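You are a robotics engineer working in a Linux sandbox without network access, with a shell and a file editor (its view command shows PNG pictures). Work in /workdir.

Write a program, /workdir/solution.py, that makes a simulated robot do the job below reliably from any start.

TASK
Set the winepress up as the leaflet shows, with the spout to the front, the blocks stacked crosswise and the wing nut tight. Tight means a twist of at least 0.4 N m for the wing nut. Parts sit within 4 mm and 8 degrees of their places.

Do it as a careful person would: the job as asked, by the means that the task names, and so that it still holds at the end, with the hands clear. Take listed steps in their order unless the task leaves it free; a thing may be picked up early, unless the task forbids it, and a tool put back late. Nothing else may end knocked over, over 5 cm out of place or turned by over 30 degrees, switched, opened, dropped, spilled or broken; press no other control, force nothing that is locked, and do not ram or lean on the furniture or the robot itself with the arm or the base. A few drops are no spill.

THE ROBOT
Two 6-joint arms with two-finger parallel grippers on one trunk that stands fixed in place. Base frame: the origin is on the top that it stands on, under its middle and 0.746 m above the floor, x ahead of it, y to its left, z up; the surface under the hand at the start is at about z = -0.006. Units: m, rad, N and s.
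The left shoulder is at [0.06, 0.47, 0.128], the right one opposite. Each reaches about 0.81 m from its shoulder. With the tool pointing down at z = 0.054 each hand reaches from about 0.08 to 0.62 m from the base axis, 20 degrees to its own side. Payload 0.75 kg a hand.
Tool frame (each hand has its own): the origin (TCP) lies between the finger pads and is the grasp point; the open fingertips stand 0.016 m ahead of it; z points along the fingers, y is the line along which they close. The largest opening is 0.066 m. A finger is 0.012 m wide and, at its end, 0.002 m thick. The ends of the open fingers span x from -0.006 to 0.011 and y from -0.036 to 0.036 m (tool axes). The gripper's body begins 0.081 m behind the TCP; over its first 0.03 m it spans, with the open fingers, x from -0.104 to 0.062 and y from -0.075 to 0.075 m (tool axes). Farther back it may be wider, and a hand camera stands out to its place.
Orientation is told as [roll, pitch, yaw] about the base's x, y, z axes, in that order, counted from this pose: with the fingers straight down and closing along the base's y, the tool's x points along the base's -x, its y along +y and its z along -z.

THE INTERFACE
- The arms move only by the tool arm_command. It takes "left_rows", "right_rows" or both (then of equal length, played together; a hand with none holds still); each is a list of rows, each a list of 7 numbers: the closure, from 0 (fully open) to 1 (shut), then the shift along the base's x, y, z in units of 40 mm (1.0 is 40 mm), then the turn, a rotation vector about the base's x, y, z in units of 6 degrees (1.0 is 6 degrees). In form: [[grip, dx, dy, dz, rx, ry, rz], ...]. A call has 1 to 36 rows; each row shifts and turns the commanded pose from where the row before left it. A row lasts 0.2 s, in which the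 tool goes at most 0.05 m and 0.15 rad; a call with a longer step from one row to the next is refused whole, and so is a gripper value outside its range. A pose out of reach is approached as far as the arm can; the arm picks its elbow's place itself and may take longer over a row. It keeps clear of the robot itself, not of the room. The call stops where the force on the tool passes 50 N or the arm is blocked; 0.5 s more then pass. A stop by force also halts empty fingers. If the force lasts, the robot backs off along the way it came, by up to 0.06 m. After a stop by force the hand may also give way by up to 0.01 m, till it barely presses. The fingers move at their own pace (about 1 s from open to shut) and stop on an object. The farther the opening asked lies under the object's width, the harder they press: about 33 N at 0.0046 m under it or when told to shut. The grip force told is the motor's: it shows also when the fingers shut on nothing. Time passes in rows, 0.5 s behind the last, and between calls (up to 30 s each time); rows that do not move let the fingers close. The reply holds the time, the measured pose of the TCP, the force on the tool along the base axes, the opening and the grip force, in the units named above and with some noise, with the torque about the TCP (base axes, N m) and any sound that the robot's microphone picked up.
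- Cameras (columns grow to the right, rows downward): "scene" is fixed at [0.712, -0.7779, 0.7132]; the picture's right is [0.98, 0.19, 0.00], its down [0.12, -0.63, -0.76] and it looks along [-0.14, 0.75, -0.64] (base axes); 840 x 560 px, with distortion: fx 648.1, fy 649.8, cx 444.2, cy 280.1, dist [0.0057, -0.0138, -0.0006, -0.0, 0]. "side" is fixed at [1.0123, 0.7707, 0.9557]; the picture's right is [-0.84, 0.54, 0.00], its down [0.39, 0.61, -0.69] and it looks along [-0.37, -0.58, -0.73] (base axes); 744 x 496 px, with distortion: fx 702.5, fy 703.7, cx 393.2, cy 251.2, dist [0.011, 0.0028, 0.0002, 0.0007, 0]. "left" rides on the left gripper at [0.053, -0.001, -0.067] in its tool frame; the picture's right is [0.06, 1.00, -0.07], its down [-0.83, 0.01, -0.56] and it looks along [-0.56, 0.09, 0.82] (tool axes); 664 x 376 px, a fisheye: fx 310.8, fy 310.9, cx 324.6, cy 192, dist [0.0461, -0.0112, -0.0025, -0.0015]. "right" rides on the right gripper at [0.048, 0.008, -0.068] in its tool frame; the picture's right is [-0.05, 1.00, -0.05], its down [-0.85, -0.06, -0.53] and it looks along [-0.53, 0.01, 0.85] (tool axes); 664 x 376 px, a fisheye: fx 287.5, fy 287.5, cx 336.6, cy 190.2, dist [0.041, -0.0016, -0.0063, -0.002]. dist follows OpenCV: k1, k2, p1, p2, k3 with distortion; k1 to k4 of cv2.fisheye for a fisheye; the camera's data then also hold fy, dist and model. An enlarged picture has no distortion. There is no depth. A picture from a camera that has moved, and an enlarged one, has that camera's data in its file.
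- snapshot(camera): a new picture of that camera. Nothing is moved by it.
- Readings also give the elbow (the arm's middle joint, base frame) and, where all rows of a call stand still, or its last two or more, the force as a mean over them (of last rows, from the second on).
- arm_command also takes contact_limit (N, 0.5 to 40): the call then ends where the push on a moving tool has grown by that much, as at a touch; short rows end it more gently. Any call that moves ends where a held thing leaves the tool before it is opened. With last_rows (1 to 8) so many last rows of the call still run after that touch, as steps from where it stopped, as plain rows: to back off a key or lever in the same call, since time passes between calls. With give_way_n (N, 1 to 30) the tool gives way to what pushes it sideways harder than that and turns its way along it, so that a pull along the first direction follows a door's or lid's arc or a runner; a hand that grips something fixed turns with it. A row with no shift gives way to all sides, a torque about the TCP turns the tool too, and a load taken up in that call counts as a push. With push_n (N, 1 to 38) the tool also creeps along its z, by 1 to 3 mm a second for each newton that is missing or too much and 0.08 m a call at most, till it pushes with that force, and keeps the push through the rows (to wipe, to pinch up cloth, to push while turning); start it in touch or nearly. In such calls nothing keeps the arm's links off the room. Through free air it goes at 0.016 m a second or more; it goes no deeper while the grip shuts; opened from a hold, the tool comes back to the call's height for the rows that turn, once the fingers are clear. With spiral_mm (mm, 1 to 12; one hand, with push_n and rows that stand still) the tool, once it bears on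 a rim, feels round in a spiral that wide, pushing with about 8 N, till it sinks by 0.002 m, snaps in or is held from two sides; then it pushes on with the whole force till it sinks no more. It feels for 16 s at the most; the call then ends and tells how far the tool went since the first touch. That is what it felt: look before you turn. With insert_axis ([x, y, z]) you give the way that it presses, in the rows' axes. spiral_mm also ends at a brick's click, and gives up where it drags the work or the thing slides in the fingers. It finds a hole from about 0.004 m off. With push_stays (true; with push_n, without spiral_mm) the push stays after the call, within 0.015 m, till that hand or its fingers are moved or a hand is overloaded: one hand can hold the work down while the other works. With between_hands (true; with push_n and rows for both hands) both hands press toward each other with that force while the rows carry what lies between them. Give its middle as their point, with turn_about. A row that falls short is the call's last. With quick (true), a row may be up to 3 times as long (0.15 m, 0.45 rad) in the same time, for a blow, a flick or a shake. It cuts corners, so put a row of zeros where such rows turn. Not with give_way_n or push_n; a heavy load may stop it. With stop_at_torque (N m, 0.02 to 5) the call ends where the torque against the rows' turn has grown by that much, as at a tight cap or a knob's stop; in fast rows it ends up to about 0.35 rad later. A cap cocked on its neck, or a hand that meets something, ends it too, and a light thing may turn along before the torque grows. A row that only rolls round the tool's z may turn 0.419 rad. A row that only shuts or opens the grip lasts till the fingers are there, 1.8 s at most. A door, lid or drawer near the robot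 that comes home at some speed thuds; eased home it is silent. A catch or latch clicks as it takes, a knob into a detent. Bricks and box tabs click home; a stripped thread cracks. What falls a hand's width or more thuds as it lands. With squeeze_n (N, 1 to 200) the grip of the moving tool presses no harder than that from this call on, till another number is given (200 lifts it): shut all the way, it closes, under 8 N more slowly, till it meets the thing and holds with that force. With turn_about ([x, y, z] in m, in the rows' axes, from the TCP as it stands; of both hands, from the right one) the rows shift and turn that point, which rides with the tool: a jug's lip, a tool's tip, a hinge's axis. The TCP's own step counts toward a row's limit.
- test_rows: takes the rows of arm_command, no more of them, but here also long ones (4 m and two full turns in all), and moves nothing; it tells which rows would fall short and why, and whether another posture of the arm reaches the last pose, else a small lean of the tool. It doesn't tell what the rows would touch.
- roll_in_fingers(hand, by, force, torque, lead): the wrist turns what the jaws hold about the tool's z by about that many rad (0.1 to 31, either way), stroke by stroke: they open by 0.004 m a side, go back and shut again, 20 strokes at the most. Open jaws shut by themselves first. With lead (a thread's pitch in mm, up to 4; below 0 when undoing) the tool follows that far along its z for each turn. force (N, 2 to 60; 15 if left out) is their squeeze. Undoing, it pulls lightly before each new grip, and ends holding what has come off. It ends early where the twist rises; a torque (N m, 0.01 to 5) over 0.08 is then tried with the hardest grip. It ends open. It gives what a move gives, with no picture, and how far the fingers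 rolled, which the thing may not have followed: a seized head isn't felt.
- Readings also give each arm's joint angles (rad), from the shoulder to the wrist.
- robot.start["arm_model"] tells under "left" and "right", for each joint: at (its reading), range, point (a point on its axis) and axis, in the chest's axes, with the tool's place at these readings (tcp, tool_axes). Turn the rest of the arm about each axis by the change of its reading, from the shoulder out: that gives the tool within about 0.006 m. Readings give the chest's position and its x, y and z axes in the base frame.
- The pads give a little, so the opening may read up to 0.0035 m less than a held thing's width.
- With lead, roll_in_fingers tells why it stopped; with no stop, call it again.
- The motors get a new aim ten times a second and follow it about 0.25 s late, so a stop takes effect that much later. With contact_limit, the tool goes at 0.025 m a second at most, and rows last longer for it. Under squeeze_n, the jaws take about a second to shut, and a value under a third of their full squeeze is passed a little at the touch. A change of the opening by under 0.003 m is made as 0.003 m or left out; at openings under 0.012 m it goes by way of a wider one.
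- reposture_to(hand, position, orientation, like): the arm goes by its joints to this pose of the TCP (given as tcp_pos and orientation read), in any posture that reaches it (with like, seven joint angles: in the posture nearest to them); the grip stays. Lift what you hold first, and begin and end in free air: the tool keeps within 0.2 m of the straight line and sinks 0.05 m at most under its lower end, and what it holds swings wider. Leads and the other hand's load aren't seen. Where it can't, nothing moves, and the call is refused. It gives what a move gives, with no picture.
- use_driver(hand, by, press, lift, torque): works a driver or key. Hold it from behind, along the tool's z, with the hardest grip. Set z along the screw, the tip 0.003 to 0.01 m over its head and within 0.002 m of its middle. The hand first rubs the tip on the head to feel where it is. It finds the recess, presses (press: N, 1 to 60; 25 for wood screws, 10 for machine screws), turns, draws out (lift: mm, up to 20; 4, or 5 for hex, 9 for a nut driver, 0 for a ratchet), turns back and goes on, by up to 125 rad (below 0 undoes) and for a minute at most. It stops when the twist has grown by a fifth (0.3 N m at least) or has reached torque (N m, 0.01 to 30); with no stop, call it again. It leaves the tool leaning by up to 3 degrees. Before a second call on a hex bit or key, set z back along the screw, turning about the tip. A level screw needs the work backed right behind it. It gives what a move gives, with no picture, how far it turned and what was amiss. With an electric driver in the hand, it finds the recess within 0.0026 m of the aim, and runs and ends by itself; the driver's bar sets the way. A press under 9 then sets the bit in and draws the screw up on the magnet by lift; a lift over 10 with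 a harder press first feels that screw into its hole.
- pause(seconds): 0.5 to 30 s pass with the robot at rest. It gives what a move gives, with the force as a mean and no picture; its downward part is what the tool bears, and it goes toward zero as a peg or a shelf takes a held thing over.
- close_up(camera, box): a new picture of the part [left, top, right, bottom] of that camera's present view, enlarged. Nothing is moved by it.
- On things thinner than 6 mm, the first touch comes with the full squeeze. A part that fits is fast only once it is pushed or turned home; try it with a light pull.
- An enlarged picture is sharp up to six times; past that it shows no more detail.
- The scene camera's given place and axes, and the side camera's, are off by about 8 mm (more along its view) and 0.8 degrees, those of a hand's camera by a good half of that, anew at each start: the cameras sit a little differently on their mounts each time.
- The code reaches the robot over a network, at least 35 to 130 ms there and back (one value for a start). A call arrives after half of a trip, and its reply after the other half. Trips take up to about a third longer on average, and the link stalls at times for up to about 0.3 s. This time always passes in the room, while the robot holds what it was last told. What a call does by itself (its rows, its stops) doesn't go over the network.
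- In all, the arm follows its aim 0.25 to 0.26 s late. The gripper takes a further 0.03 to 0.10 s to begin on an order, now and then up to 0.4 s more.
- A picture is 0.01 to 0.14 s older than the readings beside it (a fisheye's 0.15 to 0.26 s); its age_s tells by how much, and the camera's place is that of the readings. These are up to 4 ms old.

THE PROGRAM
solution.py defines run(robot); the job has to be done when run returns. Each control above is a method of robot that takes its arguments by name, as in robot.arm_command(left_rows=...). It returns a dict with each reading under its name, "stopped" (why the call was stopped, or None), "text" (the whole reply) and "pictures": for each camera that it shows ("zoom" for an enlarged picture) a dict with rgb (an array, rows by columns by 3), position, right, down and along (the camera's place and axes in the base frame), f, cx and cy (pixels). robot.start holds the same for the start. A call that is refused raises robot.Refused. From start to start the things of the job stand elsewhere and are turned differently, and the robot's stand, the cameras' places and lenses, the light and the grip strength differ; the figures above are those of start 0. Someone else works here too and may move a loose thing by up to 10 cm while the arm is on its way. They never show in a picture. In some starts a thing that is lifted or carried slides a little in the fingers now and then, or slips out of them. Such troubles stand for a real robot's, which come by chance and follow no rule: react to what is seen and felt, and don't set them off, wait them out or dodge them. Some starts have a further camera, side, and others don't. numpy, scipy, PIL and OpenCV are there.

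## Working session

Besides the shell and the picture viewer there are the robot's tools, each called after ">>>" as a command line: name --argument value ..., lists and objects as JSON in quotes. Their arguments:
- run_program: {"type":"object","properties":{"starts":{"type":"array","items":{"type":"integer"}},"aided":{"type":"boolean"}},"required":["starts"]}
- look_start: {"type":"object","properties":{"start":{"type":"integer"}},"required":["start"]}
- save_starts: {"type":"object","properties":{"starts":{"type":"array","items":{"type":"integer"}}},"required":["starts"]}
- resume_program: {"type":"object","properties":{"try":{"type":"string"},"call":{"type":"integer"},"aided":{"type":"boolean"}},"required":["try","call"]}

Start 0 reads:
time: 0.0
left_tcp_pos: [0.3153, 0.7311, 0.2313]
left_orientation: [-0.024, 0.025, 0.0]
left_ft_force: [0.8, -0.5, -0.1]
left_torque: [-0.08, 0.04, 0.0]
left_finger_gap: 0.0661
left_grasp_force: 0.1
left_joint angles: [-0.798, 0.042, 0.0, 1.51, 0.0, 1.625, -0.798]
left_elbow: [0.111, 0.522, 0.4248]
right_tcp_pos: [0.34, -0.0991, 0.2409]
right_orientation: [-0.012, 0.009, 0.0]
right_ft_force: [0.5, 0.7, 0.8]
right_torque: [-0.04, -0.01, 0.01]
right_finger_gap: 0.0661
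right_grasp_force: 0.0
right_joint angles: [0.923, 0.408, 0.0, 0.956, 0.0, 1.791, 0.922]
right_elbow: [0.165, -0.331, 0.38]
chest position: [-0.0001, 0.0002, 0.128]
chest axes: [[1.0, -0.0004, 0.0], [0.0004, 1.0, 0.0], [0.0, 0.0, 1.0]]
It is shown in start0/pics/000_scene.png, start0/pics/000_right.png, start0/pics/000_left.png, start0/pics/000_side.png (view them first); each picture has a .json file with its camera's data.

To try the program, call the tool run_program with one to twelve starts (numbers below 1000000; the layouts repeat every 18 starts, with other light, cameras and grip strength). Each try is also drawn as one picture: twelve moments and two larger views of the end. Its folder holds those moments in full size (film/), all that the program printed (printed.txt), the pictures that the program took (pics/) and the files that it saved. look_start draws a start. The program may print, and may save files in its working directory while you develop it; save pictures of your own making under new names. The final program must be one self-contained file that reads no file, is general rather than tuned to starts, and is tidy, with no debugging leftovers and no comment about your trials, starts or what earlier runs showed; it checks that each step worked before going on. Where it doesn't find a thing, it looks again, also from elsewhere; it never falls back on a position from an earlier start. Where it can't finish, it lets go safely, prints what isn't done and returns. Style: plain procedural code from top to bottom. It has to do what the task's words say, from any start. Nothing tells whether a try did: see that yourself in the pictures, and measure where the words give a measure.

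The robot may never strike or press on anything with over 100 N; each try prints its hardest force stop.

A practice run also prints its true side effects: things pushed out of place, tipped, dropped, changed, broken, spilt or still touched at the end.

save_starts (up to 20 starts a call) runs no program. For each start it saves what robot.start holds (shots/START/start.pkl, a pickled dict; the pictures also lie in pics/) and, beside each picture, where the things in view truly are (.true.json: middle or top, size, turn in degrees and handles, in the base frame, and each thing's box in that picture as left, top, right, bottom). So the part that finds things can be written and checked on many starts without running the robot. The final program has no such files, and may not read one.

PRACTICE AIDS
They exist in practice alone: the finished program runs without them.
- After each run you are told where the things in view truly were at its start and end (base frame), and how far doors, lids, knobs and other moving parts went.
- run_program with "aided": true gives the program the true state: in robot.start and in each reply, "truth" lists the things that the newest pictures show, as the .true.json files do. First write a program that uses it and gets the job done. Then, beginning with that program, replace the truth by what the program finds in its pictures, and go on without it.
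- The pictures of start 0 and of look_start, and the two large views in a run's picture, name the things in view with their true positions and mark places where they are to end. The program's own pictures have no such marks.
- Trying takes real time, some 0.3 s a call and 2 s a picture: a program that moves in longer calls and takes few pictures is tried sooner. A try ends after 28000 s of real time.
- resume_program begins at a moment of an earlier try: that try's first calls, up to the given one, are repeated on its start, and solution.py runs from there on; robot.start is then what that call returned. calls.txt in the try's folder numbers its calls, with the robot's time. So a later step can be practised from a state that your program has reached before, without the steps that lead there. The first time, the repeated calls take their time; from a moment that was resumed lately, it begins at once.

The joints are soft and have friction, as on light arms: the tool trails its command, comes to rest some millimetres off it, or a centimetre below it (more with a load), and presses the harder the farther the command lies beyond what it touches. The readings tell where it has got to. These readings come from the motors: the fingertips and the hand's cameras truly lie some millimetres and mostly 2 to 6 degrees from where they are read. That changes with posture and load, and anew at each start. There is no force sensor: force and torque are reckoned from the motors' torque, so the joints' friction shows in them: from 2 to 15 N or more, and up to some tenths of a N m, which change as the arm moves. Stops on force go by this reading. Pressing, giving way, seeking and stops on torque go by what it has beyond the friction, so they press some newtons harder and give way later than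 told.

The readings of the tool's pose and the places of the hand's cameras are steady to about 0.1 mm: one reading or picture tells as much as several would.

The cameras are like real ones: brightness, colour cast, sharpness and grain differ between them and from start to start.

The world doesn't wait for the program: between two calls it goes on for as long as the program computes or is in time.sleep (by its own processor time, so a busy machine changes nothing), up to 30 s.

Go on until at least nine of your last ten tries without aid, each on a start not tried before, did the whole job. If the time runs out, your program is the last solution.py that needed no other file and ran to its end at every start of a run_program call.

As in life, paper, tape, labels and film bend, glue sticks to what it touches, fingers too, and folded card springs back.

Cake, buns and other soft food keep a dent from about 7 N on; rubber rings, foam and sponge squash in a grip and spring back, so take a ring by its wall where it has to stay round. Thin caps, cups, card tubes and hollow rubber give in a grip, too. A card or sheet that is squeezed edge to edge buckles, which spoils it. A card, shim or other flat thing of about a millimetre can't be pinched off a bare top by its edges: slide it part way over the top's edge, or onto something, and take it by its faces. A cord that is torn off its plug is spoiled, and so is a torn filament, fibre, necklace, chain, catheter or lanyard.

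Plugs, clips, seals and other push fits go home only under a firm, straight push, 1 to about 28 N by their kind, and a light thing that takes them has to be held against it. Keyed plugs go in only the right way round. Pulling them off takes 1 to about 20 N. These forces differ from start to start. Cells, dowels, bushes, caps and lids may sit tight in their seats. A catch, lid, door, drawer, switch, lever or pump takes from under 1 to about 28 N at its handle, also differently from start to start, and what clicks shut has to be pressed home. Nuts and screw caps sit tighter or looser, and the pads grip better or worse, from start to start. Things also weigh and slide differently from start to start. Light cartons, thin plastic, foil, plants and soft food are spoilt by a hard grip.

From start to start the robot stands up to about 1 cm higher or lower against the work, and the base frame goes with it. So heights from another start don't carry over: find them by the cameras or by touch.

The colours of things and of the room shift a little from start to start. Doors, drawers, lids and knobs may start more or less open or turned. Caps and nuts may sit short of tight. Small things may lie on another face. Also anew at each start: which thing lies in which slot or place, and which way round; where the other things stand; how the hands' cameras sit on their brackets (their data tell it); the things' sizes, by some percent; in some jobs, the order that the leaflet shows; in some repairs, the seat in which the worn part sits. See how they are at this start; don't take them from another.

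```bash
cd /workdir; ls -laR . | head -50; for f in start0/pics/*.json; do echo $f; cat $f; echo; done; nproc; free -g
```

```text
.:
total 16
drwxr-xr-x  4 agent agent 4096 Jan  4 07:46 .
drwxr-xr-x 22 root  root  4096 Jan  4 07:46 ..
drwxr-xr-x  2 agent agent 4096 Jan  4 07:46 pics
drwxr-xr-x  3 agent agent 4096 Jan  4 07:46 start0

./pics:
total 8
drwxr-xr-x 2 agent agent 4096 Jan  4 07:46 .
drwxr-xr-x 4 agent agent 4096 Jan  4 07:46 ..

./start0:
total 12
drwxr-xr-x 3 agent agent 4096 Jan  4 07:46 .
drwxr-xr-x 4 agent agent 4096 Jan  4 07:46 ..
drwxr-xr-x 2 agent agent 4096 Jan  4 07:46 pics

./start0/pics:
total 1992
drwxr-xr-x 2 agent agent   4096 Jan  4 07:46 .
drwxr-xr-x 3 agent agent   4096 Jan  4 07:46 ..
-rw-r--r-- 1 agent agent    273 Jan  1  1970 000_left.json
-rw-r--r-- 1 agent agent 312894 Jan  1  1970 000_left.png
-rw-r--r-- 1 agent agent    274 Jan  1  1970 000_right.json
-rw-r--r-- 1 agent agent 361784 Jan  1  1970 000_right.png
-rw-r--r-- 1 agent agent    272 Jan  1  1970 000_scene.json
-rw-r--r-- 1 agent agent 720628 Jan  1  1970 000_scene.png
-rw-r--r-- 1 agent agent    274 Jan  1  1970 000_side.json
-rw-r--r-- 1 agent agent 610801 Jan  1  1970 000_side.png
start0/pics/000_left.json
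{"position": [0.2619, 0.7314, 0.2987], "right": [-0.0589, 0.997, 0.05], "down": [0.8415, 0.0226, 0.5398], "along": [0.5371, 0.0739, -0.8403], "f": 310.8, "cx": 324.6, "cy": 192.0, "fy": 310.9, "dist": [0.0461, -0.0112, -0.0025, -0.0015], "model": "fisheye", "age_s": 0.215}
start0/pics/000_right.json
{"position": [0.2931, -0.0902, 0.3094], "right": [0.0487, 0.9982, 0.0343], "down": [0.8532, -0.0594, 0.5182], "along": [0.5193, 0.004, -0.8546], "f": 287.5, "cx": 336.6, "cy": 190.2, "fy": 287.5, "dist": [0.041, -0.0016, -0.0063, -0.002], "model": "fisheye", "age_s": 0.235}
start0/pics/000_scene.json
{"position": [0.712, -0.7779, 0.7132], "right": [0.9826, 0.1857, 0.0], "down": [0.1198, -0.6337, -0.7643], "along": [-0.1419, 0.751, -0.6449], "f": 648.1, "cx": 444.2, "cy": 280.1, "fy": 649.8, "dist": [0.0057, -0.0138, -0.0006, -0.0, 0], "model": "radial", "age_s": 0.04}
start0/pics/000_side.json
{"position": [1.0123, 0.7707, 0.9557], "right": [-0.8406, 0.5416, 0.0], "down": [0.3938, 0.6112, -0.6865], "along": [-0.3718, -0.5771, -0.7271], "f": 702.5, "cx": 393.2, "cy": 251.2, "fy": 703.7, "dist": [0.011, 0.0028, 0.0002, 0.0007, 0], "model": "radial", "age_s": 0.031}
2
               total        used        free      shared  buff/cache   available
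Mem:               3           0           3           0           0           3
Swap:              0           0           0
```

View /workdir/start0/pics/000_scene.png

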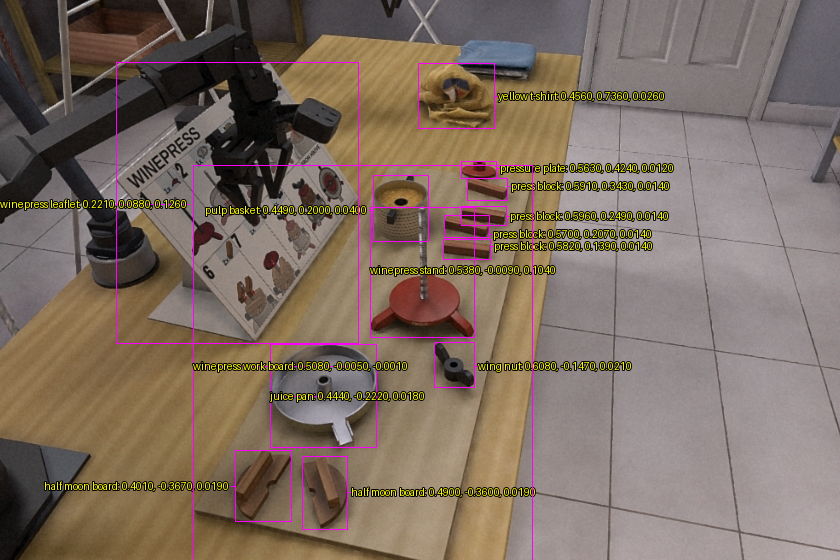

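View /workdir/start0/pics/000_right.png

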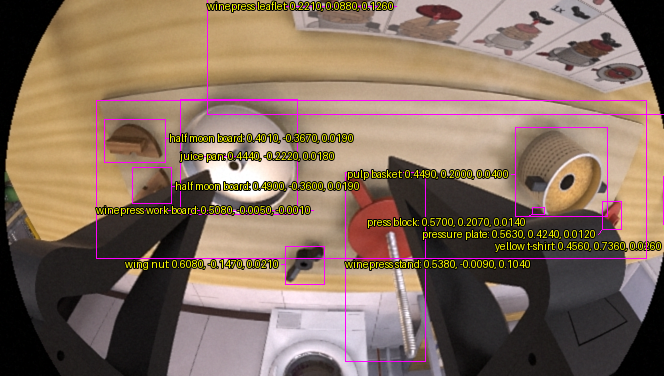

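View /workdir/start0/pics/000_left.png

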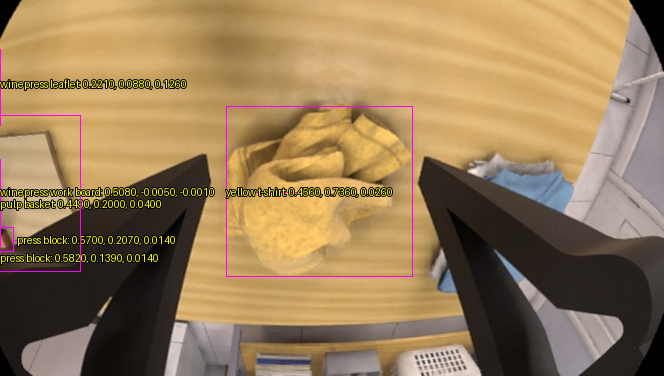

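View /workdir/start0/pics/000_side.png

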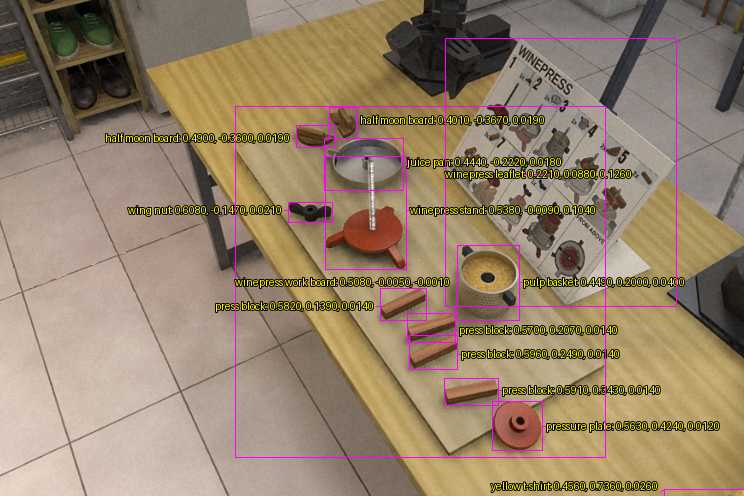

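>>> save_starts --starts '[0,1,2,3,4,5,6,7,8,9,10,11,12,13,14,15,16,17]'

```text
shots/0: start.pkl, pics/000_scene.true.json, pics/000_right.true.json, pics/000_left.true.json, pics/000_side.true.json
shots/1: start.pkl, pics/000_scene.true.json, pics/000_right.true.json, pics/000_left.true.json, pics/000_side.true.json
shots/2: start.pkl, pics/000_scene.true.json, pics/000_right.true.json, pics/000_left.true.json, pics/000_side.true.json
shots/3: start.pkl, pics/000_scene.true.json, pics/000_right.true.json, pics/000_left.true.json, pics/000_side.true.json
shots/4: start.pkl, pics/000_scene.true.json, pics/000_right.true.json, pics/000_left.true.json, pics/000_side.true.json
shots/5: start.pkl, pics/000_scene.true.json, pics/000_right.true.json, pics/000_left.true.json, pics/000_side.true.json
shots/6: start.pkl, pics/000_scene.true.json, pics/000_right.true.json, pics/000_left.true.json, pics/000_side.true.json
shots/7: start.pkl, pics/000_scene.true.json, pics/000_right.true.json, pics/000_left.true.json, pics/000_side.true.json
shots/8: start.pkl, pics/000_scene.true.json, pics/000_right.true.json, pics/000_left.true.json, pics/000_side.true.json
shots/9: start.pkl, pics/000_scene.true.json, pics/000_right.true.json, pics/000_left.true.json, pics/000_side.true.json
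shots/10: start.pkl, pics/000_scene.true.json, pics/000_right.true.json, pics/000_left.true.json, pics/000_side.true.json
shots/11: start.pkl, pics/000_scene.true.json, pics/000_right.true.json, pics/000_left.true.json, pics/000_side.true.json
shots/12: start.pkl, pics/000_scene.true.json, pics/000_right.true.json, pics/000_left.true.json, pics/000_side.true.json
shots/13: start.pkl, pics/000_scene.true.json, pics/000_right.true.json, pics/000_left.true.json, pics/000_side.true.json
shots/14: start.pkl, pics/000_scene.true.json, pics/000_right.true.json, pics/000_left.true.json, pics/000_side.true.json
shots/15: start.pkl, pics/000_scene.true.json, pics/000_right.true.json, pics/000_left.true.json, pics/000_side.true.json
shots/16: start.pkl, pics/000_scene.true.json, pics/000_right.true.json, pics/000_left.true.json, pics/000_side.true.json
shots/17: start.pkl, pics/000_scene.true.json, pics/000_right.true.json, pics/000_left.true.json, pics/000_side.true.json
```

```bash
cd /workdir; ls -R shots | head -40; cat shots/0/pics/*scene.true.json
```

```text
shots:
0
1
10
11
12
13
14
15
16
17
2
3
4
5
6
7
8
9

shots/0:
pics
start.pkl

shots/0/pics:
000_left.json
000_left.png
000_left.true.json
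000_right.json
000_right.png
000_right.true.json
000_scene.json
000_scene.png
000_scene.true.json
000_side.json
000_side.png
000_side.true.json

shots/1:
pics
{"time_s": 0.0, "things": [{"name": "winepress stand", "centre": [0.538, -0.009, 0.104], "size": [0.166, 0.146, 0.199], "yaw": 5.0, "tilt": 0, "foot_top_z": [0.005, 0.204], "box": [370, 207, 474, 337]}, {"name": "juice pan", "centre": [0.444, -0.222, 0.018], "size": [0.145, 0.169, 0.026], "yaw": 35.0, "tilt": 0, "foot_top_z": [0.005, 0.031], "box": [270, 344, 376, 447]}, {"name": "pulp basket", "centre": [0.449, 0.2, 0.04], "size": [0.141, 0.099, 0.069], "yaw": -92.0, "tilt": 0, "foot_top_z": [0.005, 0.075], "box": [373, 175, 428, 241]}, {"name": "half moon board", "centre": [0.401, -0.367, 0.019], "size": [0.044, 0.089, 0.028], "yaw": 171.0, "tilt": 0, "foot_top_z": [0.005, 0.033], "box": [235, 450, 291, 521]}, {"name": "half moon board", "centre": [0.49, -0.36, 0.019], "size": [0.044, 0.089, 0.028], "yaw": 34.0, "tilt": 0, "foot_top_z": [0.005, 0.033], "box": [302, 456, 347, 529]}, {"name": "press block", "centre": [0.582, 0.139, 0.014], "size": [0.082, 0.019, 0.019], "yaw": 179.0, "tilt": 0, "foot_top_z": [0.005, 0.024], "box": [443, 239, 490, 259]}, {"name": "press block", "centre": [0.57, 0.207, 0.014], "size": [0.082, 0.019, 0.019], "yaw": -11.0, "tilt": 0, "foot_top_z": [0.005, 0.024], "box": [444, 215, 489, 237]}, {"name": "press block", "centre": [0.596, 0.249, 0.014], "size": [0.082, 0.019, 0.019], "yaw": -4.0, "tilt": 0, "foot_top_z": [0.005, 0.024], "box": [461, 206, 506, 225]}, {"name": "press block", "centre": [0.591, 0.343, 0.014], "size": [0.082, 0.019, 0.019], "yaw": 160.0, "tilt": 0, "foot_top_z": [0.005, 0.024], "box": [467, 178, 507, 200]}, {"name": "pressure plate", "centre": [0.563, 0.424, 0.012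], "size": [0.074, 0.074, 0.021], "yaw": 142.0, "tilt": 13, "foot_top_z": [-0.009, 0.034], "box": [461, 161, 496, 178]}, {"name": "wing nut", "centre": [0.608, -0.147, 0.021], "size": [0.084, 0.028, 0.032], "yaw": -43.0, "tilt": 0, "foot_top_z": [0.005, 0.037], "box": [434, 342, 474, 387]}, {"name": "yellow t-shirt", "centre": [0.456, 0.736, 0.026], "corners": [[0.555, 0.682, -0.002], [0.412, 0.855, 0.002], [0.358, 0.784, -0.005], [0.523, 0.634, -0.003]], "top_z": 0.105, "own_corners": [[0.535, 0.738, -0.005], [0.462, 0.732, -0.005], [0.41, 0.836, -0.005], [0.508, 0.657, -0.005]], "lies_open": 0.21, "neck": [0.373, 0.761, -0.001], "box": [418, 63, 494, 128]}, {"name": "winepress leaflet", "centre": [0.221, 0.088, 0.126], "size": [0.42, 0.193, 0.265], "yaw": 84.0, "tilt": 0, "foot_top_z": [-0.006, 0.259], "box": [116, 62, 358, 343]}, {"name": "winepress work board", "centre": [0.508, -0.005, -0.001], "size": [0.831, 0.304, 0.011], "yaw": 88.0, "tilt": 0, "foot_top_z": [-0.006, 0.005], "box": [193, 165, 532, 570]}]}
```

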